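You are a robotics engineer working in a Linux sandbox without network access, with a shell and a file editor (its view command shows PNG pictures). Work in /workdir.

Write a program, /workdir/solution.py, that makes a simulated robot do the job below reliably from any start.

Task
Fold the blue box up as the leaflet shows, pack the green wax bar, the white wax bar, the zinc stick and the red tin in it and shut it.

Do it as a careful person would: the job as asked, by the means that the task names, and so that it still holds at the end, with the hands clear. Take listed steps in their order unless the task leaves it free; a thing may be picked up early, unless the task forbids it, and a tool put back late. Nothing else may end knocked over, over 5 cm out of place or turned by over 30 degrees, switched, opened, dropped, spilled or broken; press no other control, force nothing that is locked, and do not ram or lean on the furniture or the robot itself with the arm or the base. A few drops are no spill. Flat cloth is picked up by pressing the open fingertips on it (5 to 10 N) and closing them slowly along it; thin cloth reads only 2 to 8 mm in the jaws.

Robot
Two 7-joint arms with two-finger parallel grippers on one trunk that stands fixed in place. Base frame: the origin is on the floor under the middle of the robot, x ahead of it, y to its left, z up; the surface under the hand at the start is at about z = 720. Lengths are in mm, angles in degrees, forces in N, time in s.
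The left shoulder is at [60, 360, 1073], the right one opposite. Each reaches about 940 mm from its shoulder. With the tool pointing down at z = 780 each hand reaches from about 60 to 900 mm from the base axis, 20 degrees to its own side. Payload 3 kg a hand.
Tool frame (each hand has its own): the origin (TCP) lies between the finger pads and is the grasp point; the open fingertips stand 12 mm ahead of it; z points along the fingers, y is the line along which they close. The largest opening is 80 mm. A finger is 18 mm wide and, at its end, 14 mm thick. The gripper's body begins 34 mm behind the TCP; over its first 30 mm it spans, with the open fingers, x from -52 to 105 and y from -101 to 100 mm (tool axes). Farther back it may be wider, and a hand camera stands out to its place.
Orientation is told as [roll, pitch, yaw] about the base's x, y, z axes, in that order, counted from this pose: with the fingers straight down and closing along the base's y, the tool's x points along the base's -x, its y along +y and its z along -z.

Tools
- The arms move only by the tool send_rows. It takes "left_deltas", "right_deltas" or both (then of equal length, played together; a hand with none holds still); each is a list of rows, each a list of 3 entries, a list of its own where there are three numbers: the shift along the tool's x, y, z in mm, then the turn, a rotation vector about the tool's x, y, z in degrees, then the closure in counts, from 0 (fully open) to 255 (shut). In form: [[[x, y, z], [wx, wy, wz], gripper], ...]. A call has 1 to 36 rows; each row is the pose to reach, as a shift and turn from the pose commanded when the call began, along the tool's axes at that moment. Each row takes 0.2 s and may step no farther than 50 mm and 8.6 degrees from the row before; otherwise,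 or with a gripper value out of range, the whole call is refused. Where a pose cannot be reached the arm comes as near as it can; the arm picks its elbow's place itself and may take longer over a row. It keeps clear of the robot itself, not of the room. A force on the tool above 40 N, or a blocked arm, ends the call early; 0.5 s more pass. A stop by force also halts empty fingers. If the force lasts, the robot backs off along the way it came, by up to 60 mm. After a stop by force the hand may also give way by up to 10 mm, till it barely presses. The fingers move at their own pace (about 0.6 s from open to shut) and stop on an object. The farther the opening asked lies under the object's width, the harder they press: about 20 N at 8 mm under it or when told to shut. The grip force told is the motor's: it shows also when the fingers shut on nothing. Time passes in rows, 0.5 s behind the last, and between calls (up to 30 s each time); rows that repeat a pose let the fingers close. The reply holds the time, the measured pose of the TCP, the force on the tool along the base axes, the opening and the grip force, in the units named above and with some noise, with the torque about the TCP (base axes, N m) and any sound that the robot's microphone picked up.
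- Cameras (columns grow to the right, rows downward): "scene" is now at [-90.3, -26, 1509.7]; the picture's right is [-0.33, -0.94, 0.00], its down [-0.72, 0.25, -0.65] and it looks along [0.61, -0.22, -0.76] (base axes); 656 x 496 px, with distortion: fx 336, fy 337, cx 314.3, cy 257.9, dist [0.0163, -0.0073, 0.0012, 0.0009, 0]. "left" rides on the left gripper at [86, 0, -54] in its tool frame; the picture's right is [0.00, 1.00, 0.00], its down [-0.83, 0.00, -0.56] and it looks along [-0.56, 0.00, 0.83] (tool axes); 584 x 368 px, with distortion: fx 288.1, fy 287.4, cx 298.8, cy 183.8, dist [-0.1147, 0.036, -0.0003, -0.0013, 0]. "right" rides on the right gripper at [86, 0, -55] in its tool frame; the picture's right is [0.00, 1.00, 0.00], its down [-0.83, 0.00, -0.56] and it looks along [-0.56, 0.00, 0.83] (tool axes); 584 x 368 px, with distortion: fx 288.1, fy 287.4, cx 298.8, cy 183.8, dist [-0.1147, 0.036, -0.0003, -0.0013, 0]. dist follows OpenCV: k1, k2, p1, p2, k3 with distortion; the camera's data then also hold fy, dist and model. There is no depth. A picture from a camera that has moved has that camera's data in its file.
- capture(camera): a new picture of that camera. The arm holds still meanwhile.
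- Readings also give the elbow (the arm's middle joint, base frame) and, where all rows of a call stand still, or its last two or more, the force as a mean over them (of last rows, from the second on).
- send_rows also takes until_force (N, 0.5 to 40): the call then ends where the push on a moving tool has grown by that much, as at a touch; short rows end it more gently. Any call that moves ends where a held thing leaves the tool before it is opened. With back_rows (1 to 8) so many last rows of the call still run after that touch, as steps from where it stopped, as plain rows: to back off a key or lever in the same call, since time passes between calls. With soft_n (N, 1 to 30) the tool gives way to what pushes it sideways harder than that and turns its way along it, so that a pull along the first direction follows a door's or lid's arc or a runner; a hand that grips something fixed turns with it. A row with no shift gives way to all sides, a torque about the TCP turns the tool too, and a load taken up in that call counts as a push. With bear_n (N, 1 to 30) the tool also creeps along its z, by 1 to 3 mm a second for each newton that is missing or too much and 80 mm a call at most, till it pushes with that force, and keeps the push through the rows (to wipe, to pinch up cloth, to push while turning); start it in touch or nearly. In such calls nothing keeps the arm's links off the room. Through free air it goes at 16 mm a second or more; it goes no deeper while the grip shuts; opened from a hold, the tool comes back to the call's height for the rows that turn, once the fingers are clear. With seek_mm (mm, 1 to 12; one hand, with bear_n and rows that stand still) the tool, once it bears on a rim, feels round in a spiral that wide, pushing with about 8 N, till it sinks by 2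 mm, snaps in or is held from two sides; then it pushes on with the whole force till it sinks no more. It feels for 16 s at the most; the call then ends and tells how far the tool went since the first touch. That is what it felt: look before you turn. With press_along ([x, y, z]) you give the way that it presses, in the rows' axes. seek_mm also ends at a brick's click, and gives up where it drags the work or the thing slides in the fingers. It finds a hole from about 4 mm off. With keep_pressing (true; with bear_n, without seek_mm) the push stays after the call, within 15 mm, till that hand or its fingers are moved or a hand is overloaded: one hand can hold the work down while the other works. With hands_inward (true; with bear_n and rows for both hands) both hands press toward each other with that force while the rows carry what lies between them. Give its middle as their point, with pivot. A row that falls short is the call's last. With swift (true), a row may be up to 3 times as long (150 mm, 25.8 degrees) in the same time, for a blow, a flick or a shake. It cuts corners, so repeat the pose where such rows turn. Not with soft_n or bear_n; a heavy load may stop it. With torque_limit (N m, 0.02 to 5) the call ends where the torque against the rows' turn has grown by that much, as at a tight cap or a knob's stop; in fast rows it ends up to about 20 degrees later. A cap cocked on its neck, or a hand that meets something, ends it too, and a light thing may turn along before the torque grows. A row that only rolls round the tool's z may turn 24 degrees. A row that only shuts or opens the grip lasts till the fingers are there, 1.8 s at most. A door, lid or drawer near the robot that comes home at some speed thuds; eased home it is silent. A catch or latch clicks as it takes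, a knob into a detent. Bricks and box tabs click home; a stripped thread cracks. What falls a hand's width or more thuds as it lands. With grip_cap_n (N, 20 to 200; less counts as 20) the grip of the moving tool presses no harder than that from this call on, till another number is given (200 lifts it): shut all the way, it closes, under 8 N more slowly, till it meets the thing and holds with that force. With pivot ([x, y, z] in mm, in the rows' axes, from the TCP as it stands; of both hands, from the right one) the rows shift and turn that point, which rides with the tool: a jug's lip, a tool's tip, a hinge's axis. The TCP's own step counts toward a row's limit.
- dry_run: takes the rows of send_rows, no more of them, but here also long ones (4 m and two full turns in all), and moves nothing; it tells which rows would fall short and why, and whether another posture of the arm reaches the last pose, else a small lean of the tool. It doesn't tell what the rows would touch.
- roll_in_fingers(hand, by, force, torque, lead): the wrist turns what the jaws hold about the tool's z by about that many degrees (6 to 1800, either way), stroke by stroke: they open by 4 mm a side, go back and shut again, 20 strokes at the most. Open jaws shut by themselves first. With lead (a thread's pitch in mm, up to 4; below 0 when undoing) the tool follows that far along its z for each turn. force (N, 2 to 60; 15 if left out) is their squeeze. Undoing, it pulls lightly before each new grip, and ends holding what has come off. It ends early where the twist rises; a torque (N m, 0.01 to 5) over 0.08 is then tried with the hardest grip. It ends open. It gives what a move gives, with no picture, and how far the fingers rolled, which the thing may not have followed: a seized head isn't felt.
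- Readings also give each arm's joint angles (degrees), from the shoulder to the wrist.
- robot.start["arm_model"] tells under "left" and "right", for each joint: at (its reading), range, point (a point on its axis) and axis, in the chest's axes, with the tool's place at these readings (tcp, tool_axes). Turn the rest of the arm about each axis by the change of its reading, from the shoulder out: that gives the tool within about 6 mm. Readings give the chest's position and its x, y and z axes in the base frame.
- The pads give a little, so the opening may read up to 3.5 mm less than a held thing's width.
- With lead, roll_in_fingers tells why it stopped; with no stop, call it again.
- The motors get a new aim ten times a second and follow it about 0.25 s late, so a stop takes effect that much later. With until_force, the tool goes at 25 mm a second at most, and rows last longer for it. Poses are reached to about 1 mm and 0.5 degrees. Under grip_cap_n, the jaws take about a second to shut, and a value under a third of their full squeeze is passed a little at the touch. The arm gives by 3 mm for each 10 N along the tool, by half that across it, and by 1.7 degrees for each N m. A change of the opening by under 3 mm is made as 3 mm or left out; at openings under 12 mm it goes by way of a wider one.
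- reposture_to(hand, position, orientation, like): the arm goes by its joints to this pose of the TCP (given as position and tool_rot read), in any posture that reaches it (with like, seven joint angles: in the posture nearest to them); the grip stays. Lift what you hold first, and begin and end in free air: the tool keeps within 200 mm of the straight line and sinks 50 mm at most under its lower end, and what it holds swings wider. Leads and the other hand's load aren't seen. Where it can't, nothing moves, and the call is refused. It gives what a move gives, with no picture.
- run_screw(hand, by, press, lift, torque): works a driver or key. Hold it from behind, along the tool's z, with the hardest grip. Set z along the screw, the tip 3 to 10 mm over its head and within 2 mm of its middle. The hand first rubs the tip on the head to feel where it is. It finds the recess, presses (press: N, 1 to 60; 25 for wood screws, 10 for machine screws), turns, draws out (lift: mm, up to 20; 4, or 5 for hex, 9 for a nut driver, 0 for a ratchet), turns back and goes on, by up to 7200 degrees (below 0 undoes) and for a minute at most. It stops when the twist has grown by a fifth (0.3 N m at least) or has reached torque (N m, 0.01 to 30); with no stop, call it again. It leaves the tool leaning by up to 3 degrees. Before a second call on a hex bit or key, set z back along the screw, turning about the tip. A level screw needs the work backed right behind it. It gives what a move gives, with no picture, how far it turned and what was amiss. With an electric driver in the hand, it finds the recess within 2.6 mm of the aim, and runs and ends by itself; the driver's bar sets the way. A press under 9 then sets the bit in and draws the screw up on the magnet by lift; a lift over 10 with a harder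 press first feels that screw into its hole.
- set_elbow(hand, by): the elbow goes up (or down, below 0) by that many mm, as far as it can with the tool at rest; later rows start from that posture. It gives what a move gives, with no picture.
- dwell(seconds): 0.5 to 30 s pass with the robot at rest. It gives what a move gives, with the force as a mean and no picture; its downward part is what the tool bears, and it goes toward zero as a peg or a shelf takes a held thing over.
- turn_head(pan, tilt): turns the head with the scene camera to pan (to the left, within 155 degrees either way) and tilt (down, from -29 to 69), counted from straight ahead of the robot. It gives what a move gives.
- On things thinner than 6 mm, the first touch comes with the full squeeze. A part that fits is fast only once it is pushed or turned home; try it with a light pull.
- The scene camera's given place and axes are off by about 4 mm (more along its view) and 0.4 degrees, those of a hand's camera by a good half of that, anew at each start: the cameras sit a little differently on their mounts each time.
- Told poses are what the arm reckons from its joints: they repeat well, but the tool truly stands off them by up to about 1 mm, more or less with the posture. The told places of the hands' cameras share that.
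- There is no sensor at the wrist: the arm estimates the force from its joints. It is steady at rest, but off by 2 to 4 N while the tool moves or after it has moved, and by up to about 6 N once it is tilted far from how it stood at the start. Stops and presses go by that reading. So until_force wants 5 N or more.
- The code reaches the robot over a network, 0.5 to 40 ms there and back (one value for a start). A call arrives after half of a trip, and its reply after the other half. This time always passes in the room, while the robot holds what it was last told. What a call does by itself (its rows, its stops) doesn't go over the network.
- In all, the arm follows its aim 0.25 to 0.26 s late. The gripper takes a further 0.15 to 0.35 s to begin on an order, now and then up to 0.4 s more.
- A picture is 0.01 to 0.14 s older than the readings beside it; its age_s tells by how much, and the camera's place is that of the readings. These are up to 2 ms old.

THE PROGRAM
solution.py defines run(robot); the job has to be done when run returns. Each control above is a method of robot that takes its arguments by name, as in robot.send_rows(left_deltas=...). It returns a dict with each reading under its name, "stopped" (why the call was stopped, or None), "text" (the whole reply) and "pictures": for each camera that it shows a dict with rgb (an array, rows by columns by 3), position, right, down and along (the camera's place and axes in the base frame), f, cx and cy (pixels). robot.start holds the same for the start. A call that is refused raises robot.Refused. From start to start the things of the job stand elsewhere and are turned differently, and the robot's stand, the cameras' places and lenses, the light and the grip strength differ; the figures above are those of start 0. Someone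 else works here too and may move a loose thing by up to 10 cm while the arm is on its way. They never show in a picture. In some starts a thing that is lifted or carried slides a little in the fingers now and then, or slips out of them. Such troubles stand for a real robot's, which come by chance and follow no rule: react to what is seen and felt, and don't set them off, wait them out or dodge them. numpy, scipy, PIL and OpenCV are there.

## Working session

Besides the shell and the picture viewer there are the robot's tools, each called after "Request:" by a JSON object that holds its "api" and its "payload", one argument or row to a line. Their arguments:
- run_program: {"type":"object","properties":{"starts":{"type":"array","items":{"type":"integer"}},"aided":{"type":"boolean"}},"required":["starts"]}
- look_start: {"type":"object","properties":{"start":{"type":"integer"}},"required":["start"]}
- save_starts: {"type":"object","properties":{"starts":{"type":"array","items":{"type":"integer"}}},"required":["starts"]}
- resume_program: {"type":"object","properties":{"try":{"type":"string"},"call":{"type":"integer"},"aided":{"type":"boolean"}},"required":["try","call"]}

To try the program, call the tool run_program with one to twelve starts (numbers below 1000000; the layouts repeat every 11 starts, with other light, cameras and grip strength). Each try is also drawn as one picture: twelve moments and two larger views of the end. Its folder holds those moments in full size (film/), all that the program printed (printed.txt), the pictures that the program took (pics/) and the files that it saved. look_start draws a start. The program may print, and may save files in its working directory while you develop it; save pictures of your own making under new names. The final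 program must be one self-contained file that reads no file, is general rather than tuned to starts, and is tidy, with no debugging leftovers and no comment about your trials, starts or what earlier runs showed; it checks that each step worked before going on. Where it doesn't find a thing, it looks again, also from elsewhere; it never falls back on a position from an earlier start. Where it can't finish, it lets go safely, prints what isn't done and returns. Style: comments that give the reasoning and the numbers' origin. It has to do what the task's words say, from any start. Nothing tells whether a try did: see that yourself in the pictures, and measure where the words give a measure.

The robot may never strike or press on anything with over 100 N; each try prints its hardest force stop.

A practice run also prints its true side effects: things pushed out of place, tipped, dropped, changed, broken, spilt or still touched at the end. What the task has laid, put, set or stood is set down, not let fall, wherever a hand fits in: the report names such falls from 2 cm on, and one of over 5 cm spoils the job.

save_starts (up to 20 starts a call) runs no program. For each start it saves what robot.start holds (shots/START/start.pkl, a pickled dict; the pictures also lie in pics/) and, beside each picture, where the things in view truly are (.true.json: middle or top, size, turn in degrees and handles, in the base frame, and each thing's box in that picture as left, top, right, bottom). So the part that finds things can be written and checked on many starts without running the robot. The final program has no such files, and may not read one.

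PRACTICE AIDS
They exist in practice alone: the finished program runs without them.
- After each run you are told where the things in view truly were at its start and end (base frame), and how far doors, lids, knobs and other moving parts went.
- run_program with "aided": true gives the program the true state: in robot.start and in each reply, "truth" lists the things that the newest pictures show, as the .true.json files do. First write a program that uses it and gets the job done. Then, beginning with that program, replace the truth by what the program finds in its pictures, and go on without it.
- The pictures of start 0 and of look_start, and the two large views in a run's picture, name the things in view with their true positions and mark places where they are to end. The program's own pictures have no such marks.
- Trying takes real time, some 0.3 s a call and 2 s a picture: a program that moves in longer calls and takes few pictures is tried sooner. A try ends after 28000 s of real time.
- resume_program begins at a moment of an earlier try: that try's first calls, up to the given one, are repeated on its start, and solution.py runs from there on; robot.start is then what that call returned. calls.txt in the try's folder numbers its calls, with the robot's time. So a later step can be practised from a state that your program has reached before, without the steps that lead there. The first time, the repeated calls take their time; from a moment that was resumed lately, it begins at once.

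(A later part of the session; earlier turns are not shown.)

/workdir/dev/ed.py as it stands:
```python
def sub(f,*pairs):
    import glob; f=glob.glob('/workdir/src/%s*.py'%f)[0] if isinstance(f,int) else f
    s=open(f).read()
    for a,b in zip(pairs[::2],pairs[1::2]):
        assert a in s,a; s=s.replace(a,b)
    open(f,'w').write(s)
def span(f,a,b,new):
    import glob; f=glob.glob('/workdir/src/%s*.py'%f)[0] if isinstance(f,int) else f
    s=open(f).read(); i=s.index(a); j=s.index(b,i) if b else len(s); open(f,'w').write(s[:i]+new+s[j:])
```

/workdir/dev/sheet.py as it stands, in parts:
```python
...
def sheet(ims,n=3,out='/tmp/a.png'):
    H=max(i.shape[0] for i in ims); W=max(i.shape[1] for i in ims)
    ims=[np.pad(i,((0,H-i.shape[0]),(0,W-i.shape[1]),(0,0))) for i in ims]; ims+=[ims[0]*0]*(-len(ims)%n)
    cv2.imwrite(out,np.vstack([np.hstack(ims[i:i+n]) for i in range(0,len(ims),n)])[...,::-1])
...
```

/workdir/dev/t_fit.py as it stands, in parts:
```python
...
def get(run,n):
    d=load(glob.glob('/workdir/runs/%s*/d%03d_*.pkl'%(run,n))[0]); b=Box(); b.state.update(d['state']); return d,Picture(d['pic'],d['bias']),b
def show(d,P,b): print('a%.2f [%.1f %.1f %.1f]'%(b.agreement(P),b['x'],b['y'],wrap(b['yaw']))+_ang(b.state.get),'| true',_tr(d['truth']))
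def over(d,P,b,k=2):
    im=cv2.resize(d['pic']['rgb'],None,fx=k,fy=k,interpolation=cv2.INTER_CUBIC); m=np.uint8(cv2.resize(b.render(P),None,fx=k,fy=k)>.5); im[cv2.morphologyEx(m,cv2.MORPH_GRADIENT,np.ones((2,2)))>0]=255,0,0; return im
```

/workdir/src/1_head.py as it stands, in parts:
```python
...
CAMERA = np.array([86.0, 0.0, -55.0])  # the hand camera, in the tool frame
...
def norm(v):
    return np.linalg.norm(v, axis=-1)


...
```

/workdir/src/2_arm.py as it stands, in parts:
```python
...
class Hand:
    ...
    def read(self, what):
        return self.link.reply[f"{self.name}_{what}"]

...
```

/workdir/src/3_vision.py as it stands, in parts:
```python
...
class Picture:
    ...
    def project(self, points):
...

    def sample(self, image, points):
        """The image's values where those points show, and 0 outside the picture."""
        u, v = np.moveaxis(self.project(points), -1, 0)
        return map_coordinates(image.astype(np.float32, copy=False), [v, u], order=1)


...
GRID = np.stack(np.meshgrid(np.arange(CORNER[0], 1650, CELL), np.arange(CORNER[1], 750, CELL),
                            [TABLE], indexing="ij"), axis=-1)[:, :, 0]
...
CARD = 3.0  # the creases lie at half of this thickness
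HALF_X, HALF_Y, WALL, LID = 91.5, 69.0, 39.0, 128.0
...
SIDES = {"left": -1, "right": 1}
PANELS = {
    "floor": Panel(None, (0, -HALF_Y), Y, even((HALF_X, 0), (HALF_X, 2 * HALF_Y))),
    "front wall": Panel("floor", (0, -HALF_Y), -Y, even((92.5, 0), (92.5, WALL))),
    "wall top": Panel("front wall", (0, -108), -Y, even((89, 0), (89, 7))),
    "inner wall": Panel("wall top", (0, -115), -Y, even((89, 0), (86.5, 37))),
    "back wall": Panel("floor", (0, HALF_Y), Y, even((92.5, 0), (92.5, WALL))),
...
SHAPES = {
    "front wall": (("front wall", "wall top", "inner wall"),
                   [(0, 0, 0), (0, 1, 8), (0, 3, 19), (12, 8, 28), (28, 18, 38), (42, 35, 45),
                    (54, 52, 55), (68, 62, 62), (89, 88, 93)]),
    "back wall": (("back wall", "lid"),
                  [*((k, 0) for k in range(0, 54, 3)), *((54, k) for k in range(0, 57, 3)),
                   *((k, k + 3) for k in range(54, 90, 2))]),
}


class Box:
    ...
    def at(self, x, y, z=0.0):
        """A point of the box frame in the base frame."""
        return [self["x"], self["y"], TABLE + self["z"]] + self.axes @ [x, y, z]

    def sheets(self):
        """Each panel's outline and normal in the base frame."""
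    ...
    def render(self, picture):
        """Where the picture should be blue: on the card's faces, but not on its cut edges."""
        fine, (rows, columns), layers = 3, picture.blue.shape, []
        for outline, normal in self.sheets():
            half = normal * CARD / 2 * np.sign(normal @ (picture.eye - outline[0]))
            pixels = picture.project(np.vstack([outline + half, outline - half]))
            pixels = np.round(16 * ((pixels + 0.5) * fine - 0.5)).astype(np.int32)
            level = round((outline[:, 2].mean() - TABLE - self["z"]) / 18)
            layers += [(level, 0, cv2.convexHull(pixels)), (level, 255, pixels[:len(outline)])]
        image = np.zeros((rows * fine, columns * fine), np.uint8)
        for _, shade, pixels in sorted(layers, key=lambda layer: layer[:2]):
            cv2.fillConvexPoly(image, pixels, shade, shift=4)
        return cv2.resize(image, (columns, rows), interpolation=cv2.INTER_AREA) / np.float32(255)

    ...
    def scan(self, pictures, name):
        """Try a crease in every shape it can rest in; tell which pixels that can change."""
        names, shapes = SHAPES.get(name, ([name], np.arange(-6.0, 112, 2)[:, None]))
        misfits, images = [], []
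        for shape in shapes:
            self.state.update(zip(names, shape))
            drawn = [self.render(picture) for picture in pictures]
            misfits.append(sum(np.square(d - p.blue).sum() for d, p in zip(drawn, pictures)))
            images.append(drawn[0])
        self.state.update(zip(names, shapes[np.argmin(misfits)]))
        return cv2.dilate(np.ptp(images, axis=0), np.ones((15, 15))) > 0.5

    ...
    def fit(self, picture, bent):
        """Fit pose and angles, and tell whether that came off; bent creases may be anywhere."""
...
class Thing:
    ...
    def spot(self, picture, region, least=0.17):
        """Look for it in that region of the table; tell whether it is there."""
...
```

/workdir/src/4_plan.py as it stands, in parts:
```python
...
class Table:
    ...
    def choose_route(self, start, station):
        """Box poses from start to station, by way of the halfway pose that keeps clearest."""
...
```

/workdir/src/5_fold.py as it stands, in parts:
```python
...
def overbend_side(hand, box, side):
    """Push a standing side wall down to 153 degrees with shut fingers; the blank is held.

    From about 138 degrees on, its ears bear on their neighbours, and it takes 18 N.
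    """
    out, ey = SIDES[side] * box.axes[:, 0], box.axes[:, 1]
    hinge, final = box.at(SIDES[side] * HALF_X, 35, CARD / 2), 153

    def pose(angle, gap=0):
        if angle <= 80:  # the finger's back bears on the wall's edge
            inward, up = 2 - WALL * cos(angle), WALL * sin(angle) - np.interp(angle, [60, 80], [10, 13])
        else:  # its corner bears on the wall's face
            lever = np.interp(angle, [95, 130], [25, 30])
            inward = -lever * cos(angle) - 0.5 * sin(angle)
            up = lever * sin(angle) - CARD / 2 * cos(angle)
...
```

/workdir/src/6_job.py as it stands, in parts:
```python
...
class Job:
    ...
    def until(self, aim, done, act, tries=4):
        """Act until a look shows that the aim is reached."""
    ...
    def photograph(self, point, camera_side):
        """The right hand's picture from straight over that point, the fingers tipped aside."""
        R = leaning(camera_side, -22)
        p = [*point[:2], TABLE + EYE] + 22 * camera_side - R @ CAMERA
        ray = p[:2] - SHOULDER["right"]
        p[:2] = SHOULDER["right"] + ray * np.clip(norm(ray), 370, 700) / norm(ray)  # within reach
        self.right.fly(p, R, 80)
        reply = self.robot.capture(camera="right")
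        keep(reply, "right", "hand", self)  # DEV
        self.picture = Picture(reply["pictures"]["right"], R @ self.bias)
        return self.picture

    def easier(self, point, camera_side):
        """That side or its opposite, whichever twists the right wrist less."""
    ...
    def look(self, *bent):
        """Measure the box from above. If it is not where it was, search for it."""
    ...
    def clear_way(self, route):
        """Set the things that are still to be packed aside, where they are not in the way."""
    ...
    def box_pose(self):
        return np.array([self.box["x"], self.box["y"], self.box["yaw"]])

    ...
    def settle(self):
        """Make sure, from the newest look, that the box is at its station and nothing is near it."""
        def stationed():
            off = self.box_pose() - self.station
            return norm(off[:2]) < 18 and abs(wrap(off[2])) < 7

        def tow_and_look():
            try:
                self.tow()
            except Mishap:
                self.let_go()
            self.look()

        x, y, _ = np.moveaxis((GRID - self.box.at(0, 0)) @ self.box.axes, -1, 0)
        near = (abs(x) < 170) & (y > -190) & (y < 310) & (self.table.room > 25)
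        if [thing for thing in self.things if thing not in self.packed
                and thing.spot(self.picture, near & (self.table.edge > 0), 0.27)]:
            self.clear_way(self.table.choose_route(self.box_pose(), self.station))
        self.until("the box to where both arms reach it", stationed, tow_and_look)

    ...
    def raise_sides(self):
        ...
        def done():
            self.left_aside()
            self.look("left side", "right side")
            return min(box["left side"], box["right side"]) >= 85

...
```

```bash
cd /workdir && cat src/4_plan.py; cat dev/dbg.py; cat dev/t_fit.py; cat dev/build.py; cat dev/ed.py; cat dev/v.sh; ls runs | tail -5; ls runs/071*/
```

```text
# ---------------------------------------------------------------- room on the table

def hidden_by_arms(picture, link):
    """The cells that the arms may hide, each link taken as 120 mm in radius."""
    rays = GRID - picture.eye
    rays /= norm(rays)[..., None]
    hidden = np.zeros(GRID.shape[:2], bool)
    for hand in (link.left, link.right):
        shoulder, elbow, tool = [*SHOULDER[hand.name], 1073], hand.read("elbow"), hand.pose()[0]
        for point in (*np.linspace(shoulder, elbow, 5), *np.linspace(elbow, tool + 300 * Z, 6),
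                      *np.linspace(tool + 300 * Z, tool, 5)):
            sight = point - picture.eye
            hidden |= rays @ sight > np.sqrt(max(0, sight @ sight - 120 ** 2))
    return hidden


def depth_in(region):
    """A map of how far each cell lies inside that region; negative outside."""
    return CELL * (distance_transform_edt(region) - distance_transform_edt(~region))


def cores(region, radius):
    """The parts of a region that a disc of that radius fits in."""
    return depth_in(depth_in(region) > radius) > -radius


def lookup(chart, points):
    cells = (np.asarray(points)[..., :2] - CORNER) / CELL
    return map_coordinates(chart, np.moveaxis(cells, -1, 0), order=1, mode="nearest")


def placed(points, poses):
    """Box-frame points (x, y) as they lie for each box pose (x, y, yaw)."""
    x, y, yaw = np.moveaxis(np.asarray(poses, float)[..., None], -2, 0)
    u, v = np.transpose(points)
    return np.stack([x + u * cos(yaw) - v * sin(yaw), y + u * sin(yaw) + v * cos(yaw)], axis=-1)


def lattice(*ranges):
    axes = np.meshgrid(*(np.arange(low, high + 1.0, step) for low, high, step in ranges))
    return np.stack(axes, axis=-1).reshape(-1, len(ranges))


def short_of(value, wanted):
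    return np.maximum(0, wanted - value)


BLANK = np.vstack([lattice((-130, 130, 20), (-116, 220, 24)),
                   lattice((-85, 85, 17), (-155, 266, 21))])


class Table:
    """Maps of the distance to the table's edge and to all that must stay untouched."""

    def __init__(self, picture, hidden, box):
        rgb = cv2.GaussianBlur(picture.rgb, (0, 0), 1)
        light = np.log(rgb.mean(2))
        grey = (picture.sample(rgb.min(2) / rgb.max(2), GRID) > 0.86) & ~hidden
        step = picture.sample(cv2.morphologyEx(light, cv2.MORPH_GRADIENT, np.ones((3, 3))), GRID)
        light = picture.sample(light, GRID)
        # Bare table is grey and evenly lit, and it comes in large patches.
        patches = label(cores(grey & (abs(light) < 0.5) & (step < 0.045), 9))[0]
        sizes = np.bincount(patches.ravel(), minlength=2)[1:]
        bare = np.isin(patches, 1 + np.flatnonzero(sizes > 0.12 * sizes.max()))
        if bare.sum() * CELL ** 2 < 400 ** 2:
            raise Mishap("the table does not show")
        # It goes on into the shadows at the foot of things.
        gap, nearest = distance_transform_edt(~bare, return_indices=True)
        bare |= grey & (gap * CELL < 30) & (light < light[tuple(nearest)] + 0.03)
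        floor = (picture.sample(rgb[..., 0] / rgb[..., 2], GRID) > 1.4) & ~hidden
        self.edge = self.rectangle(GRID[bare][::7], GRID[floor][::7])
        on_blank = depth_in(stamp([p for p, _ in box.sheets()], bare.shape, CORNER) > 0) > -12
        self.clutter = (self.edge > 15) & ~bare & ~hidden & ~on_blank
        # For now only what is far larger than the things; the 25 gives it back its corners.
        self.room = depth_in(~cores(self.clutter, 70)) - 25
        self.clutter &= (patches == 0) | (self.room < 0)

    @staticmethod
    def rectangle(inner, outer):
        """The depth in the rectangle about the inner points that takes in fewest outer ones."""
        def depth(points, yaw):
            axes = rot(Z, yaw)[:, :2]
            low, high = np.percentile(inner @ axes, [0.1, 99.9], axis=0)
            return np.minimum(points @ axes - low, high - points @ axes).min(-1)

        yaw = min(np.arange(-45, 45, 0.5), key=lambda yaw: (depth(outer, yaw) > -15).sum())
        return depth(GRID, yaw)

    def set_apart(self, things):
        """Once the things are found, all other clutter counts as an obstacle."""
        for thing in things:
            self.clutter &= (norm(GRID - thing.place) > thing.radius + 30) | (self.room < -35)
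        self.room = depth_in(~cores(self.clutter, 18))

    def choose_station(self):
        """The box pose (x, y, yaw) at which both arms can work on it.

        The lid points to the robot's right. The left hand must reach the far front
        corner upright (some 780 mm from its shoulder), and the right hand cannot work
        nearer than 280 mm to its own. Beside the far side wall, the hand needs 185 mm.
        """
        poses = lattice((400, 660, 5), (-280, -130, 10), (176, 194, 3))
        hands = np.vstack([lattice((-150, 0, 30), (-230, -40, 19)),
                           lattice((-185, 0, 37), (-40, 300, 20))])
        far = norm(placed([(-110, -105), (-66, -49)], poses) - SHOULDER["left"]).max(1)
        near = norm(placed([(100, 175), (135, 95), (130, 35)], poses) - SHOULDER["right"]).min(1)
        room = lookup(self.room, placed(hands, poses)).min(1)
        edge = lookup(self.edge, placed([(92, -110), (92, 236)], poses)).min(1)
        cost = (short_of(755, far) ** 2 + short_of(near, 310) ** 2 + short_of(room, 20) ** 2
                + short_of(edge, 25) ** 2 + 0.3 * norm(poses - [540, -205, 191]))
        return poses[cost.argmin()]

    def choose_route(self, start, station):
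        """Box poses from start to station, by way of the halfway pose that keeps clearest."""
        end = np.array([*station[:2], start[2] + wrap(station[2] - start[2])])
        halfway = (start + end) / 2 + lattice((-80, 80, 20), (-160, 80, 20), (-40, 40, 20))
        routes = np.concatenate([np.linspace(start, halfway, 10),
                                 np.linspace(halfway, end, 10)[1:]]).swapaxes(0, 1)
        room = lookup(self.room, placed(BLANK, routes)).min(2)
        edge = lookup(self.edge, placed([(0, -20), (0, 150)], routes)).min(2)
        cost = (short_of(room, 35) ** 2 + short_of(edge, 70) ** 2).sum(1)
        return routes[(cost + (np.diff(routes, axis=1) ** 2).sum((1, 2)) / 100).argmin()]

    def choose_parking(self, thing, others, route):
        """A place for that thing, out of the way of the box, the hands and the others.

        It should lie before the box's front, so that it can be carried in low, not
        over the lid. The fingers need a lane there to roll the front wall up.
        None means that it lies well where it is.
        """
        spots = np.vstack([thing.place, GRID[::3, ::3][self.edge[::3, ::3] > 20]])
        x, y, _ = ((spots - [*route[-1][:2], TABLE]) @ rot(Z, route[-1][2])).T
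        used = np.vstack([placed(BLANK, route).reshape(-1, 2),
                          placed(lattice((-160, 160, 20), (-125, 295, 20)), route[-1]),
                          placed(lattice((-15, 15, 15), (-270, -150, 20)), route[-1])])
        lacks = [short_of(KDTree(used).query(spots[:, :2])[0], thing.radius + 25),
                 short_of(lookup(self.edge, spots), thing.radius + 15),
                 short_of(lookup(self.room, spots), 90),
                 short_of(735, norm(spots[:, :2] - SHOULDER["right"])),
                 *(short_of(norm(spots - other.place), other.radius + 65) for other in others)]
        cost = np.square(lacks).sum(0) + 900 * (y > -60)
        if np.sqrt(cost[0]) < np.sqrt(cost.min()) + 12:
            return None
        return spots[(cost + 0.1 * np.hypot(x, y)).argmin()]

    def choose_way(self, start, end):
        """Points to carry a thing along: over the table and wide of the obstacles."""
        halfway = (start + end) / 2 + lattice((-150, 150, 25), (-50, 50, 50), (0, 0, 1))
        ways = np.concatenate([np.linspace(start, halfway, 7),
                               np.linspace(halfway, end, 7)[1:]]).swapaxes(0, 1)
        cost = (short_of(lookup(self.room, ways), 75) ** 2
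                + short_of(lookup(self.edge, ways), 35) ** 2).sum(1)
        return ways[(cost + 20 * norm(np.diff(ways, axis=1)).sum(1)).argmin()]



# ---- DEV ONLY
import pickle, time, traceback, zlib, base64
_log=open('log.txt','w',buffering=1)
np.set_printoptions(precision=1,suppress=True,linewidth=200)
def log(*a): print(*a,file=_log)
def truth(rep): return {t['name'].replace('blue box ',''):t for t in rep.get('truth') or []}
class _D: n=0; T={}; job=None; steps=None; shot={}
_N=['left side','right side','left front ear','right front ear','front wall','wall top','inner wall','left back ear','right back ear','back wall','lid','left lid wing','right lid wing','lid flap']
_A=[' S','/',' FE','/',' F','/','/',' BE','/',' B','/',' W','/',' fl']
def _ang(g): return re.sub(r' [A-Za-z]+[-0?/]+(?= |$)','',''.join(a+('%.0f'%g(n) if g(n) is not None else '?') for a,n in zip(_A,_N)))
def _tr(T=None):
    T=_D.T if T is None else T; b=T.get('blue box'); return (b and '[%d %d %d]'%(*b['centre'][:2],b['yaw'])+(' tilt%d'%b['tilt'] if b.get('tilt',0)>1 else '') or '')+_ang(lambda n:T[n]['now'] if n in T else None)
class Spy:
    def __init__(s,r): s.r=r; s.start=r.start; s.Refused=r.Refused
    def __getattr__(s,k):
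        def f(**kw):
            _D.n+=1; rep=getattr(s.r,k)(**kw); _D.T=truth(rep)
            x=' | '.join(l for l in rep['text'].split('\n') if l and not l.startswith(('time','left_','right_','chest','head','left joints','right joints','stops so far')))
            if x and k!='capture': log('   !',_D.n,x[:150])
            return rep
        return f
def keep(rep,cam,tag,job):
    pic=dict(rep['pictures'][cam]); pic['rgb']=cv2.imencode('.png',np.asarray(pic['rgb'],np.uint8))[1]
    pickle.dump(dict(pic=pic,truth=truth(rep),state=dict(job.box.state),bias=job.right.R@job.bias),open('d%03d_%s.pkl'%(_D.n,tag),'wb'))
    if job.station is not None: checkpoint(job,None)
def report(job,pic):
    b=job.box; log('look',_D.n,'a%.2f [%.1f %.1f %.1f]'%(b.agreement(pic),b['x'],b['y'],wrap(b['yaw']))+_ang(b.state.get),*(('| true',_tr()) if _D.T else ()))
def report_thing(t):
    r=_D.T.get(t.name); log('thing',_D.n,t.name[:5],'%.2f'%t.score,t.place[:2],*(('err',t.place[:2]-r['centre'][:2],'%.0f'%(wrap(2*(t.yaw-r['yaw']))/2*(not t.round)),'z',r['centre'][2]) if r else ()))
def note(h,tag):
    b=_D.job.box; log('   ',tag,_D.n,h.name[0],np.round((h.pose()[0]-b.at(0,0))@b.axes,1),'F',np.round(h.force()@b.axes).astype(int),'w',h.read('gripper_width'),_tr())
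def _cnote(s,tag):
    h=s.hand; f=lambda q:'(%.1f %.1f)'%((q-s.hinge)@s.out,q[2]-720); F=h.force(); i,o=s.tips()
    log('     ',tag,_D.n,f(i),f(o),'w%.1f/%.0f g%.0f F %.0f %.0f %.0f'%(h.read('gripper_width'),h.jaw,h.read('gripper_force'),F@s.out,F@np.cross(s.out,Z),F[2]),_tr())
Crease.note=_cnote
def checkpoint(job,steps):
    if steps is not None:
        _D.steps=len(steps); log('#####',steps[0][0],'call',_D.n,'t%.0f'%job.link.reply['time'])
        if len(steps)<=STOP: raise GiveUp('dev stop')
    if job.station is None: return
    if not hasattr(_D,'tab'): _D.tab=1; open('table.z','wb').write(zlib.compress(pickle.dumps([np.int16(np.clip(m,-400,400)) for m in(job.table.edge,job.table.room)])))
    pickle.dump(dict(n=_D.n,steps=_D.steps,box=job.box.state,things=[(t.place,t.yaw) for t in job.things],packed=[job.things.index(t) for t in job.packed],bias=job.bias,station=job.station,
        hands=[(h.p,h.R,h.jaw) for h in(job.left,job.right)],reply={k:v for k,v in job.link.reply.items() if k not in('pictures','truth')}),open('c%03d.pkl'%_D.n,'wb'))
def spy(robot):
    r=Spy(robot)
    if STATE: r.start=pickle.loads(base64.b64decode(STATE[0]))['reply']
    return r
def resume(job,steps):
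    _D.job=job
    if not STATE: return steps
    s=pickle.loads(base64.b64decode(STATE[0])); _D.n=s['n']; job.box.state=s['box']; job.bias=s['bias']; job.station=s['station']; job.packed=[job.things[i] for i in s['packed']]
    job.table=Table.__new__(Table); job.table.edge,job.table.room=[m.astype(float) for m in pickle.loads(zlib.decompress(base64.b64decode(STATE[1])))]
    for t,v in zip(job.things,s['things']): t.place,t.yaw=v
    for h,v in zip((job.left,job.right),s['hands']): h.p,h.R,h.jaw=v
    return steps[-s['steps']:]
import sys,time,re; sys.path.insert(0,'/workdir/dev'); from sheet import *
for f in ('1_head','3_vision'): exec(open('/workdir/src/%s.py'%f).read())
src=open('/workdir/dev/dbg.py').read(); exec(src[src.index('class _D'):src.index('class Spy')])
def get(run,n):
    d=load(glob.glob('/workdir/runs/%s*/d%03d_*.pkl'%(run,n))[0]); b=Box(); b.state.update(d['state']); return d,Picture(d['pic'],d['bias']),b
def show(d,P,b): print('a%.2f [%.1f %.1f %.1f]'%(b.agreement(P),b['x'],b['y'],wrap(b['yaw']))+_ang(b.state.get),'| true',_tr(d['truth']))
def over(d,P,b,k=2):
    im=cv2.resize(d['pic']['rgb'],None,fx=k,fy=k,interpolation=cv2.INTER_CUBIC); m=np.uint8(cv2.resize(b.render(P),None,fx=k,fy=k)>.5); im[cv2.morphologyEx(m,cv2.MORPH_GRADIENT,np.ones((2,2)))>0]=255,0,0; return im
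"""build.py final | build.py [stop=N] [from=RUN:CALL] [extra=file]"""
import sys,glob,base64,py_compile,os
os.chdir('/workdir'); o=dict(a.split('=') for a in sys.argv[1:] if '=' in a)
s=''.join(open(f).read() for f in sorted(glob.glob('src/[0-9]*.py')))
if 'final' in sys.argv: s=''.join(l for l in s.splitlines(True) if not l.rstrip().endswith('# DEV'))
else:
    st=None
    if 'from' in o:
        r,c=o['from'].split(':'); d=glob.glob('runs/%s*'%r)[0]; st=[base64.b64encode(open(d+'/'+f,'rb').read()) for f in('c%03d.pkl'%int(c),'table.z')]; print(d)
    s+=open('dev/dbg.py').read()+'STOP=%s\nSTATE=%r\n'%(o.get('stop',0),st)+(open(o['extra']).read() if 'extra' in o else '')
open('solution.py','w').write(s); py_compile.compile('solution.py',doraise=True); print(len(s.splitlines()),'lines')
def sub(f,*pairs):
    import glob; f=glob.glob('/workdir/src/%s*.py'%f)[0] if isinstance(f,int) else f
    s=open(f).read()
    for a,b in zip(pairs[::2],pairs[1::2]):
        assert a in s,a; s=s.replace(a,b)
    open(f,'w').write(s)
def span(f,a,b,new):
    import glob; f=glob.glob('/workdir/src/%s*.py'%f)[0] if isinstance(f,int) else f
    s=open(f).read(); i=s.index(a); j=s.index(b,i) if b else len(s); open(f,'w').write(s[:i]+new+s[j:])
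#!/bin/bash
# v.sh RUN [grep -v pattern] [width]
d=$(ls -d /workdir/runs/${1:-}*/ | tail -1); cut -c1-${3:-150} $d/log.txt | sed '/^Traceback/,/^$/{/Error\|GiveUp\|Mishap:/!d}' | tr -s ' ' | grep -v "${2:-^$}"
067_start9
068_start4
069_start7
070_start7
071_start7
c115.pkl
c117.pkl
c119.pkl
c121.pkl
c123.pkl
c125.pkl
c127.pkl
c156.pkl
c158.pkl
c160.pkl
c162.pkl
c164.pkl
c167.pkl
c204.pkl
c206.pkl
c209.pkl
c211.pkl
c213.pkl
c215.pkl
c240.pkl
c242.pkl
c245.pkl
c247.pkl
c249.pkl
c251.pkl
c272.pkl
c275.pkl
c277.pkl
c279.pkl
c281.pkl
c322.pkl
c324.pkl
c326.pkl
c329.pkl
c331.pkl
calls.txt
d117_hand.pkl
d119_hand.pkl
d121_scene.pkl
d123_hand.pkl
d125_hand.pkl
d127_hand.pkl
d156_hand.pkl
d158_hand.pkl
d160_scene.pkl
d162_hand.pkl
d164_hand.pkl
d167_hand.pkl
d204_hand.pkl
d206_hand.pkl
d209_hand.pkl
d211_scene.pkl
d213_hand.pkl
d215_hand.pkl
d240_hand.pkl
d242_hand.pkl
d245_hand.pkl
d247_scene.pkl
d249_hand.pkl
d251_hand.pkl
d272_hand.pkl
d275_hand.pkl
d277_scene.pkl
d279_hand.pkl
d281_hand.pkl
d322_hand.pkl
d324_hand.pkl
d326_hand.pkl
d329_scene.pkl
d331_hand.pkl
film
film.png
log.txt
pics
printed.txt
solution.py
table.z
```

```bash
cd /workdir && cat dev/sheet.py; cat > /tmp/t.py <<'E'
exec(open('dev/t_fit.py').read())
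ims=[]
for n in (117,206,240,322):
    d,P,b=get('071',n); ims.append(cv2.resize(d['pic']['rgb'],None,fx=1.6,fy=1.6,interpolation=cv2.INTER_CUBIC))
sheet(ims,2)
E
python3 /tmp/t.py
```

```text
import pickle,cv2,numpy as np,glob,sys
def load(f):
    d=pickle.load(open(f,'rb')); d['pic']['rgb']=cv2.imdecode(d['pic']['rgb'],1); return d
def sheet(ims,n=3,out='/tmp/a.png'):
    H=max(i.shape[0] for i in ims); W=max(i.shape[1] for i in ims)
    ims=[np.pad(i,((0,H-i.shape[0]),(0,W-i.shape[1]),(0,0))) for i in ims]; ims+=[ims[0]*0]*(-len(ims)%n)
    cv2.imwrite(out,np.vstack([np.hstack(ims[i:i+n]) for i in range(0,len(ims),n)])[...,::-1])
if __name__=='__main__': sheet([load(f)['pic']['rgb'] for f in sys.argv[1:]])
```

View /tmp/a.png

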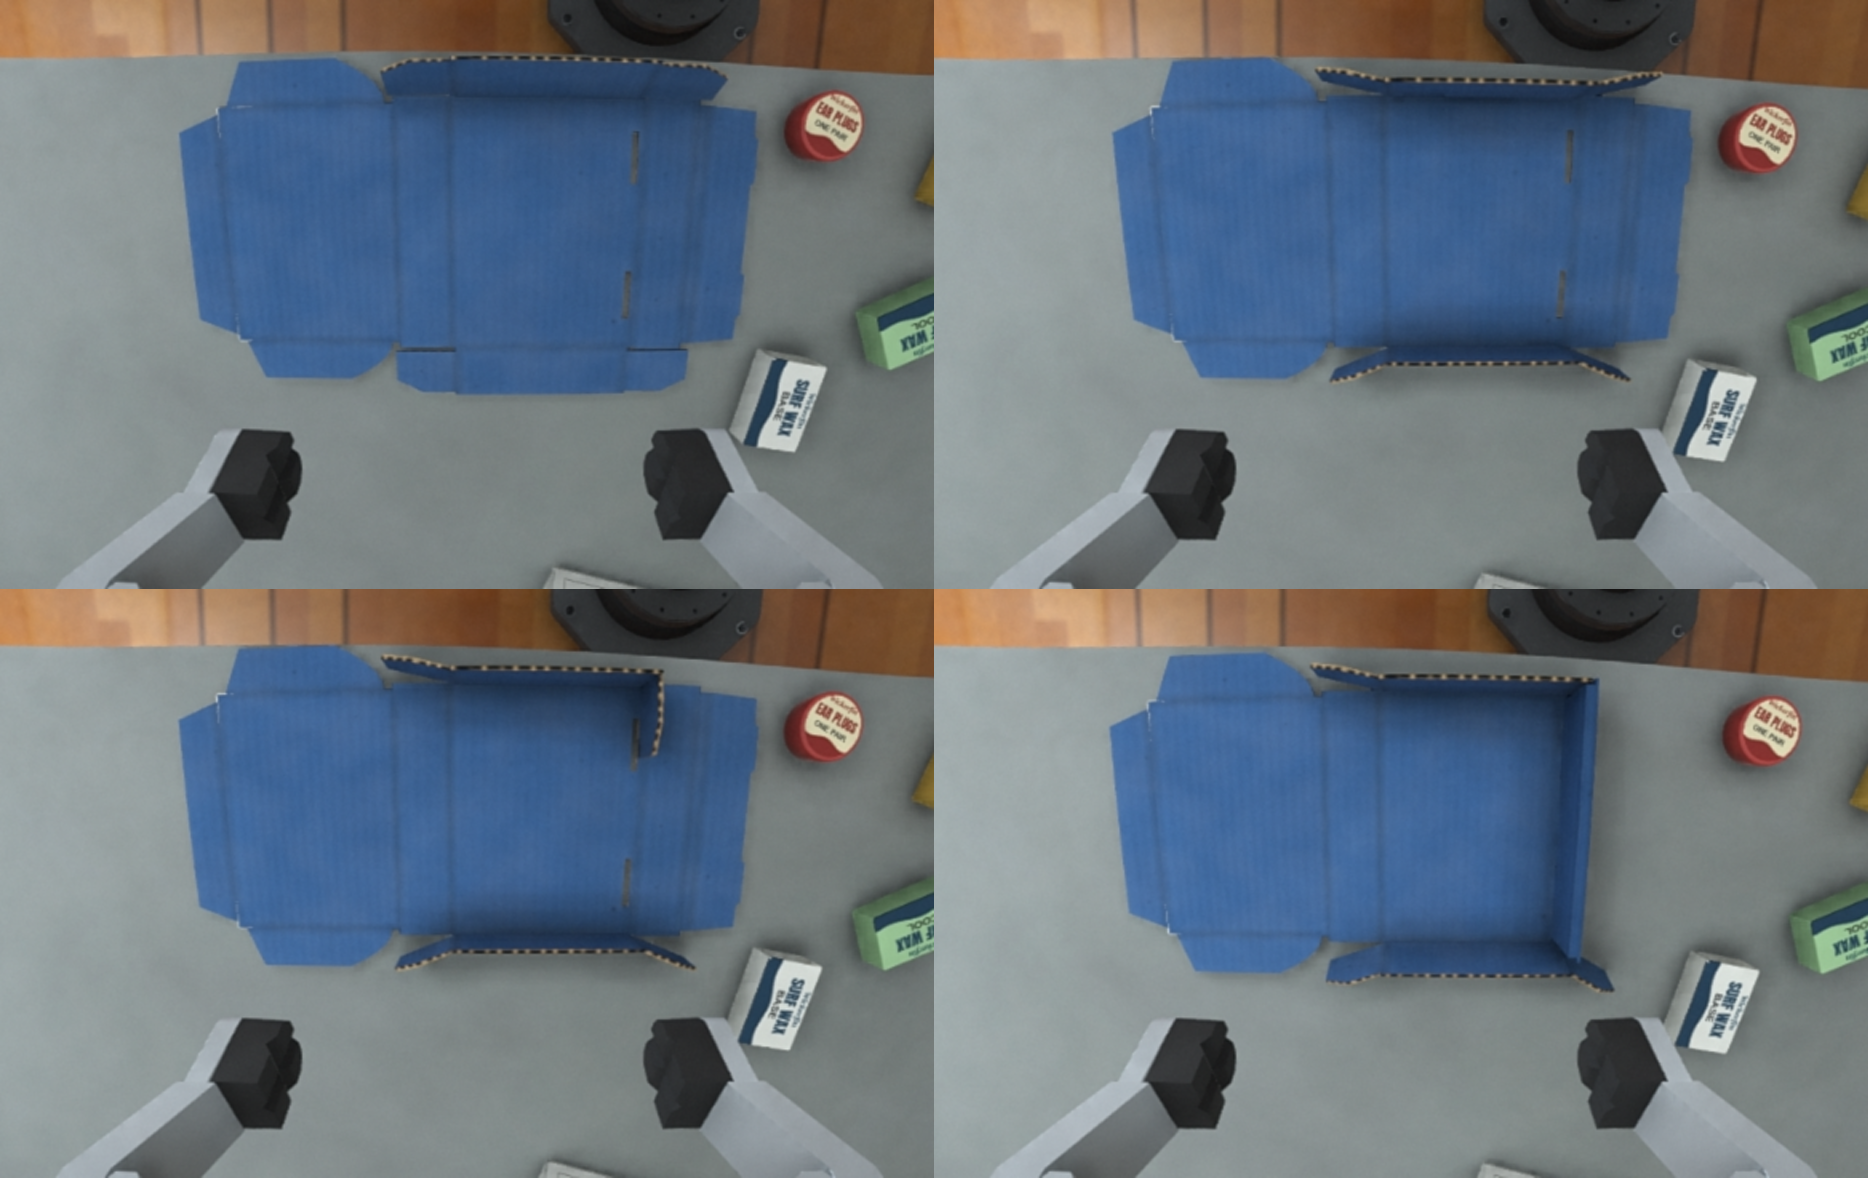

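```bash
cd /workdir && cat > /tmp/e.py <<'E'
exec(open('dev/ed.py').read())
sub(3,'''    def sample(self, image, points):''','''    def paint_over(self, points):
        """Give what those points enclose the table's grey."""
        cv2.fillConvexPoly(self.rgb, cv2.convexHull(np.int32(self.project(points))), (0.9,) * 3)

    def sample(self, image, points):''',
'''(54, 52, 55), (68, 62, 62), (89, 88, 93)]),''','''(54, 52, 55), (68, 62, 62), (89, 85, 96)]),''',
'''                   *((k, k + 3) for k in range(54, 90, 2))]),
}''','''                   *((k, k + 3) for k in range(54, 90, 2))]),
}
EARS = [name for name in PANELS if name.endswith("ear")]''',
'''        names, shapes = SHAPES.get(name, ([name], np.arange(-6.0, 112, 2)[:, None]))''',
'''        least = -44.0 if name in EARS else -6.0  # bending a side far in splays its ears
        names, shapes = SHAPES.get(name, ([name], np.arange(least, 112, 2)[:, None]))''')
sub(6,'''        return self.picture

''','''        for k in (-1, 1):  # the pale fingers could pass for the white bar
            self.picture.paint_over(p + [[x, k * y, z] for x in (-16, 16) for y, z in (
                (34, 16), (60, 16), (80, -34), (34, -34))] @ R.T)
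        return self.picture

''',
'''            self.look("left side", "right side")''','''            self.look("left side", "right side", *EARS)''')
span(6,'''        x, y, _ = np.moveaxis((GRID - self.box.at(0, 0)) @ self.box.axes, -1, 0)
        near''','''        self.until("the box to where''','''        def strayed(thing):
            known = thing.place, thing.yaw
            if thing.spot(self.picture, near, 0.27) and norm(thing.place - known[0]) > 25:
                return True
            thing.place, thing.yaw = known
            return False

        x, y, _ = np.moveaxis((GRID - self.box.at(0, 0)) @ self.box.axes, -1, 0)
        near = (abs(x) < 200) & (abs(y - 60) < 280) & (self.table.room > 25) & (self.table.edge > 0)
        if [thing for thing in self.things if thing not in self.packed and strayed(thing)]:
            self.clear_way(self.table.choose_route(self.box_pose(), self.station))
''')
sub(5,'final = box.at(SIDES[side] * HALF_X, 35, CARD / 2), 153','final = box.at(SIDES[side] * HALF_X, 35, CARD / 2), 152','down to 153 degrees','down to 152 degrees')
E
python3 /tmp/e.py; cat > /tmp/t.py <<'E'
exec(open('dev/t_fit.py').read())
ims=[]
for n,bent in ((204,["left side","right side",*EARS]),(240,EARS),(322,["front wall","left side",*EARS])):
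    d,P,b=get('071',n); t=time.time(); b.fit(P,bent); show(d,P,b); print(time.time()-t); 
    R=np.stack([0,0,0]) 
    ax=P.axes; Rt=np.linalg.solve(np.array([[0,1,0],[-.83,0,-.56],[-.56,0,.83]]),ax).T; p=P.eye-Rt@CAMERA
    for k in (-1,1): P.paint_over(p + [[x, k * y, z] for x in (-16, 16) for y, z in ((34, 16), (60, 16), (80, -34), (34, -34))] @ Rt.T)
    d['pic']['rgb']=np.uint8(np.clip(P.rgb*140,0,255))
    ims.append(over(d,P,b,1.3))
sheet(ims,2)
E
python3 /tmp/t.py
```

```text
a0.98 [543.9 -200.2 -165.2] S92/89 FE-25/-14 BE-25/-15 | true [544 -199 -165] S91/88 FE-23/? BE-23/-13
3.1542716026306152
a0.98 [543.6 -199.8 -165.2] S92/89 FE-24/89 BE-25/-14 | true [544 -199 -165] S91/88 FE-23/89 BE-23/-13
2.2334189414978027
a0.77 [549.2 -206.3 -165.1] S72/89 FE-33/78 F85/85/96 BE-25/-15 | true [549 -205 -165] S72/89 FE-33/90 F89/80/99 BE-22/-13
2.329331159591675
```

View /tmp/a.png

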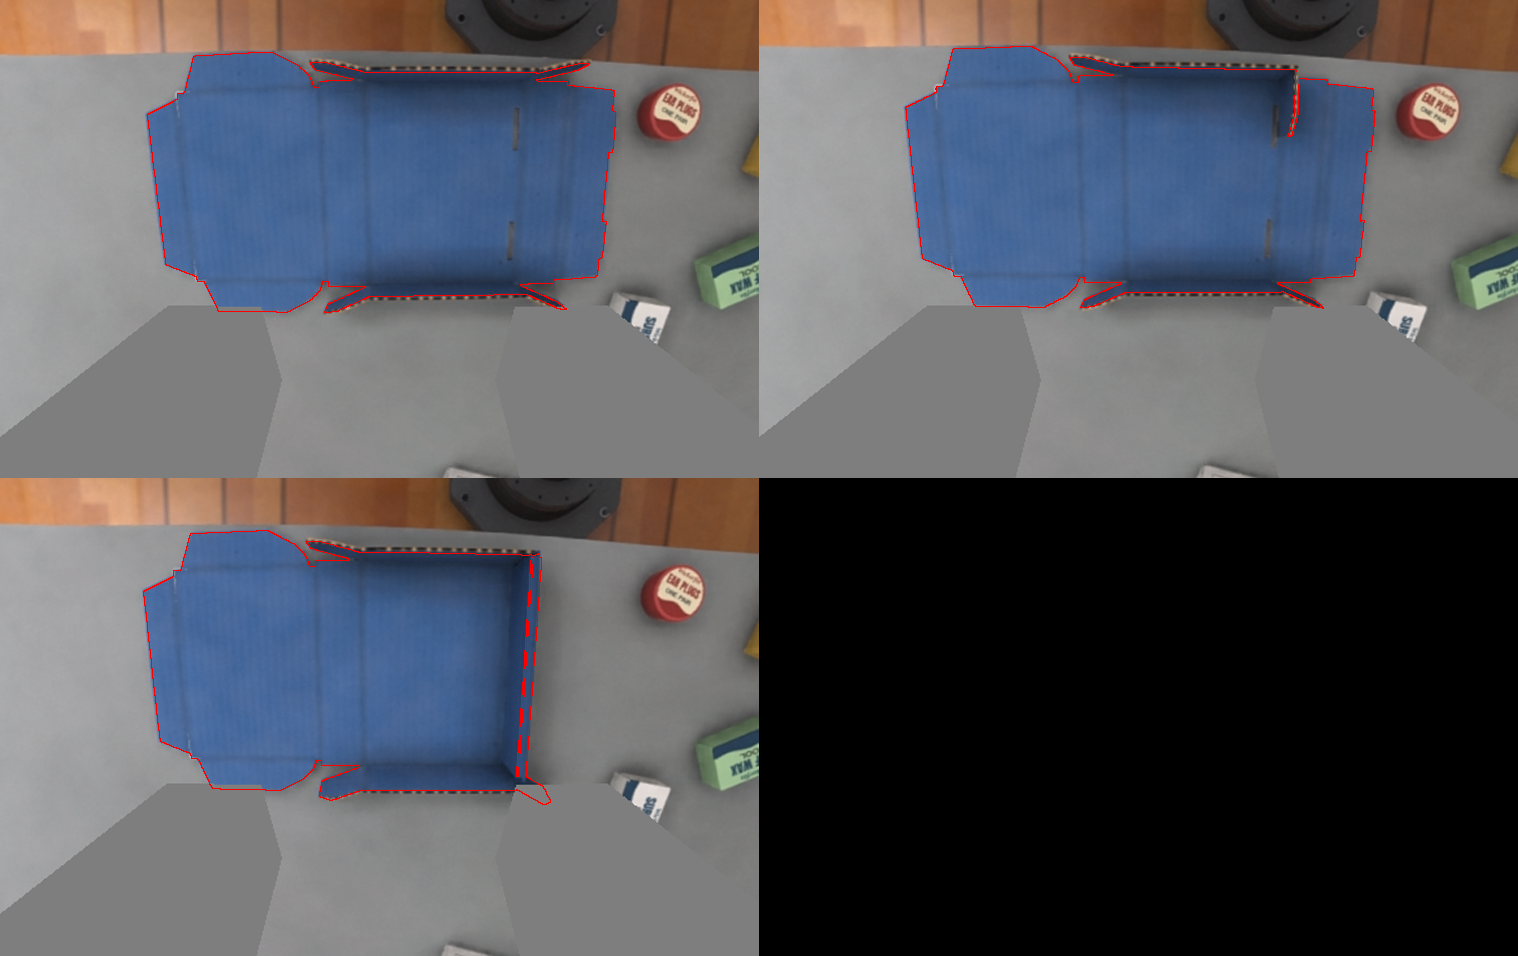

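```bash
cd /workdir && cat > /tmp/e.py <<'E'
exec(open('dev/ed.py').read())
sub(6,'''for x in (-16, 16) for y, z in (
                (34, 16), (60, 16), (80, -34), (34, -34))] @ R.T)''','''for x in (-11, 11) for y, z in (
                (38, 6), (57, 6), (74, -34), (38, -34))] @ R.T)''')
sub(3,'''        for outline, normal in self.sheets():
            half''','''        for name, (outline, normal) in zip(PANELS, self.sheets()):
            half''',
'''            layers += [(level, 0, cv2.convexHull(pixels)), (level, 255, pixels[:len(outline)])]''',
'''            rim = 255 if name in ("front wall", "wall top", "back wall", "lid") else 0  # creases
            layers += [(level, rim, cv2.convexHull(pixels)), (level, 255, pixels[:len(outline)])]''')
E
python3 /tmp/e.py; python3 /tmp/t.py; python3 dev/build.py from=071:204
```

```text
a0.98 [543.9 -200.2 -165.2] S92/89 FE-25/-14 BE-25/-15 | true [544 -199 -165] S91/88 FE-23/? BE-23/-13
2.934561252593994
a0.98 [543.6 -199.8 -165.2] S92/89 FE-24/89 BE-25/-14 | true [544 -199 -165] S91/88 FE-23/89 BE-23/-13
1.9518370628356934
a0.99 [549.2 -206.3 -165.1] S72/89 FE-33/78 F86/85/96 BE-25/-15 | true [549 -205 -165] S72/89 FE-33/90 F89/80/99 BE-22/-13
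2.3836615085601807
runs/071_start7
1707 lines
```

Request:
{"api": "resume_program", "payload": {
  "try": "071_start7",
  "call": 204,
  "aided": true
}}

```text
start 7: the program ran to its end; ended at 1410 s after 556 calls; force stops 0; side effects: none; picture: runs/072_start7/film.png
truly, at the start (base frame, mm): blue box middle [628.0, -283.0, 721.0], turned -91.0 degrees; green wax bar middle [508.0, -56.0, 732.0], turned -62.0 degrees; blue box inside top [629.0, -283.0, 723.0], turned -91.0 degrees; white wax bar middle [599.0, 6.0, 732.0], turned 4.0 degrees; zinc stick middle [561.0, -484.0, 733.0], turned 80.0 degrees; red tin middle [762.0, -463.0, 731.0], turned 30.0 degrees; blue box left side middle [630.0, -172.0, 721.0], turned to 0.0 degrees (shut 90.0, open 0.0); blue box left front ear middle [540.0, -171.0, 721.0], turned to 0.0 degrees (shut 90.0, open 0.0); blue box left back ear middle [718.0, -174.0, 721.0], turned to 0.0 degrees (shut 90.0, open 0.0); blue box right front ear middle [536.0, -393.0, 721.0], turned to 0.0 degrees (shut 90.0, open 0.0); blue box inner wall middle [494.0, -281.0, 721.0], turned to 0.0 degrees (shut 90.0, open 0.0); blue box left lid wing middle [804.0, -185.0, 721.0], turned to 0.0 degrees (shut 90.0, open 0.0); blue box wall top middle [516.0, -281.0, 721.0], turned to -0.0 degrees (shut 90.0, open 0.0); blue box front wall middle [539.0, -282.0, 721.0], turned to -0.0 degrees (shut 90.0, open 0.0); blue box right side middle [626.0, -394.0, 721.0], turned to 0.0 degrees (shut 90.0, open 0.0); blue box back wall middle [716.0, -285.0, 721.0], turned to -0.0 degrees (shut 90.0, open 0.0)
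truly, at the end (base frame, mm): blue box middle [542.0, -200.0, 721.0], turned -166.0 degrees; green wax bar middle [581.0, -179.0, 735.0], turned -76.0 degrees; blue box inside top [542.0, -201.0, 723.0], turned -166.0 degrees; white wax bar middle [499.0, -198.0, 735.0], turned -76.0 degrees; zinc stick middle [420.0, 93.0, 733.0], turned 177.0 degrees; red tin middle [430.0, -23.0, 731.0], turned 81.0 degrees; blue box wall top middle [526.0, -136.0, 760.0], turned to 94.0 degrees (shut 90.0, open 0.0); blue box inner wall middle [527.0, -139.0, 741.0], turned to 84.9 degrees (shut 90.0, open 0.0); blue box front wall middle [525.0, -132.0, 741.0], turned to 89.3 degrees (shut 90.0, open 0.0); blue box right side middle [453.0, -222.0, 741.0], turned to 89.7 degrees (shut 90.0, open 0.0); blue box right back ear middle [490.0, -279.0, 741.0], turned to 92.3 degrees (shut 90.0, open 0.0); blue box left side middle [631.0, -178.0, 741.0], turned to 89.8 degrees (shut 90.0, open 0.0); blue box right lid wing middle [493.0, -363.0, 794.0], turned to 89.8 degrees (shut 90.0, open 0.0); blue box back wall middle [562.0, -282.0, 733.0], turned to 35.8 degrees (shut 90.0, open 0.0); blue box left back ear middle [625.0, -246.0, 741.0], turned to 93.1 degrees (shut 90.0, open 0.0); blue box lid middle [579.0, -348.0, 781.0], turned to -0.6 degrees (shut 90.0, open 0.0)
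truly, parts that move: blue box left side turns from 90 (shut) to 0 (open) degrees: 0 at the start, 0 to 154.3 on the way, 89.8 at the end; blue box left front ear turns from 90 (shut) to 0 (open) degrees: 0 at the start, -50.2 to 150.4 on the way, 89.5 at the end; blue box left back ear turns from 90 (shut) to 0 (open) degrees: 0 at the start, -50.7 to 158.1 on the way, 93.1 at the end; blue box right front ear turns from 90 (shut) to 0 (open) degrees: 0 at the start, -30.5 to 153.1 on the way, 89.5 at the end; blue box inner wall turns from 90 (shut) to 0 (open) degrees: 0 at the start, -0.1 to 106.9 on the way, 84.9 at the end; blue box left lid wing turns from 90 (shut) to 0 (open) degrees: 0 at the start, 0 to 156.2 on the way, 92.9 at the end; blue box wall top turns from 90 (shut) to 0 (open) degrees: -0 at the start, -0.5 to 97.7 on the way, 94 at the end; blue box front wall turns from 90 (shut) to 0 (open) degrees: -0 at the start, -0 to 91.6 on the way, 89.3 at the end
Getting the left lid wing folded: the panel's edge slid off the finger
Getting the left lid wing folded: the panel's edge slid off the finger
Getting the lid flap folded: the panel's edge slid off the finger
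Getting the green wax bar packed: the fingers met something beside the green wax bar
Getting the green wax bar packed: the fingers met something beside the green wax bar
Getting the green wax bar packed: the fingers met something beside the green wax bar
Getting the white wax bar packed: the fingers met something beside the white wax bar
Getting the white wax bar packed: the fingers met something beside the white wax bar
Getting the wax bars pushed apart: the fingers did not get between the wax bars
Getting the wax bars pushed apart: the fingers did not get between the wax bars
Getting the wax bars pushed apart: the fingers did not get between the wax bars
Getting the wax bars pushed apart: the fingers did not get between the wax bars
Stopped: could not get the wax bars pushed apart. Not done: pack the four things; shut the lid.
```

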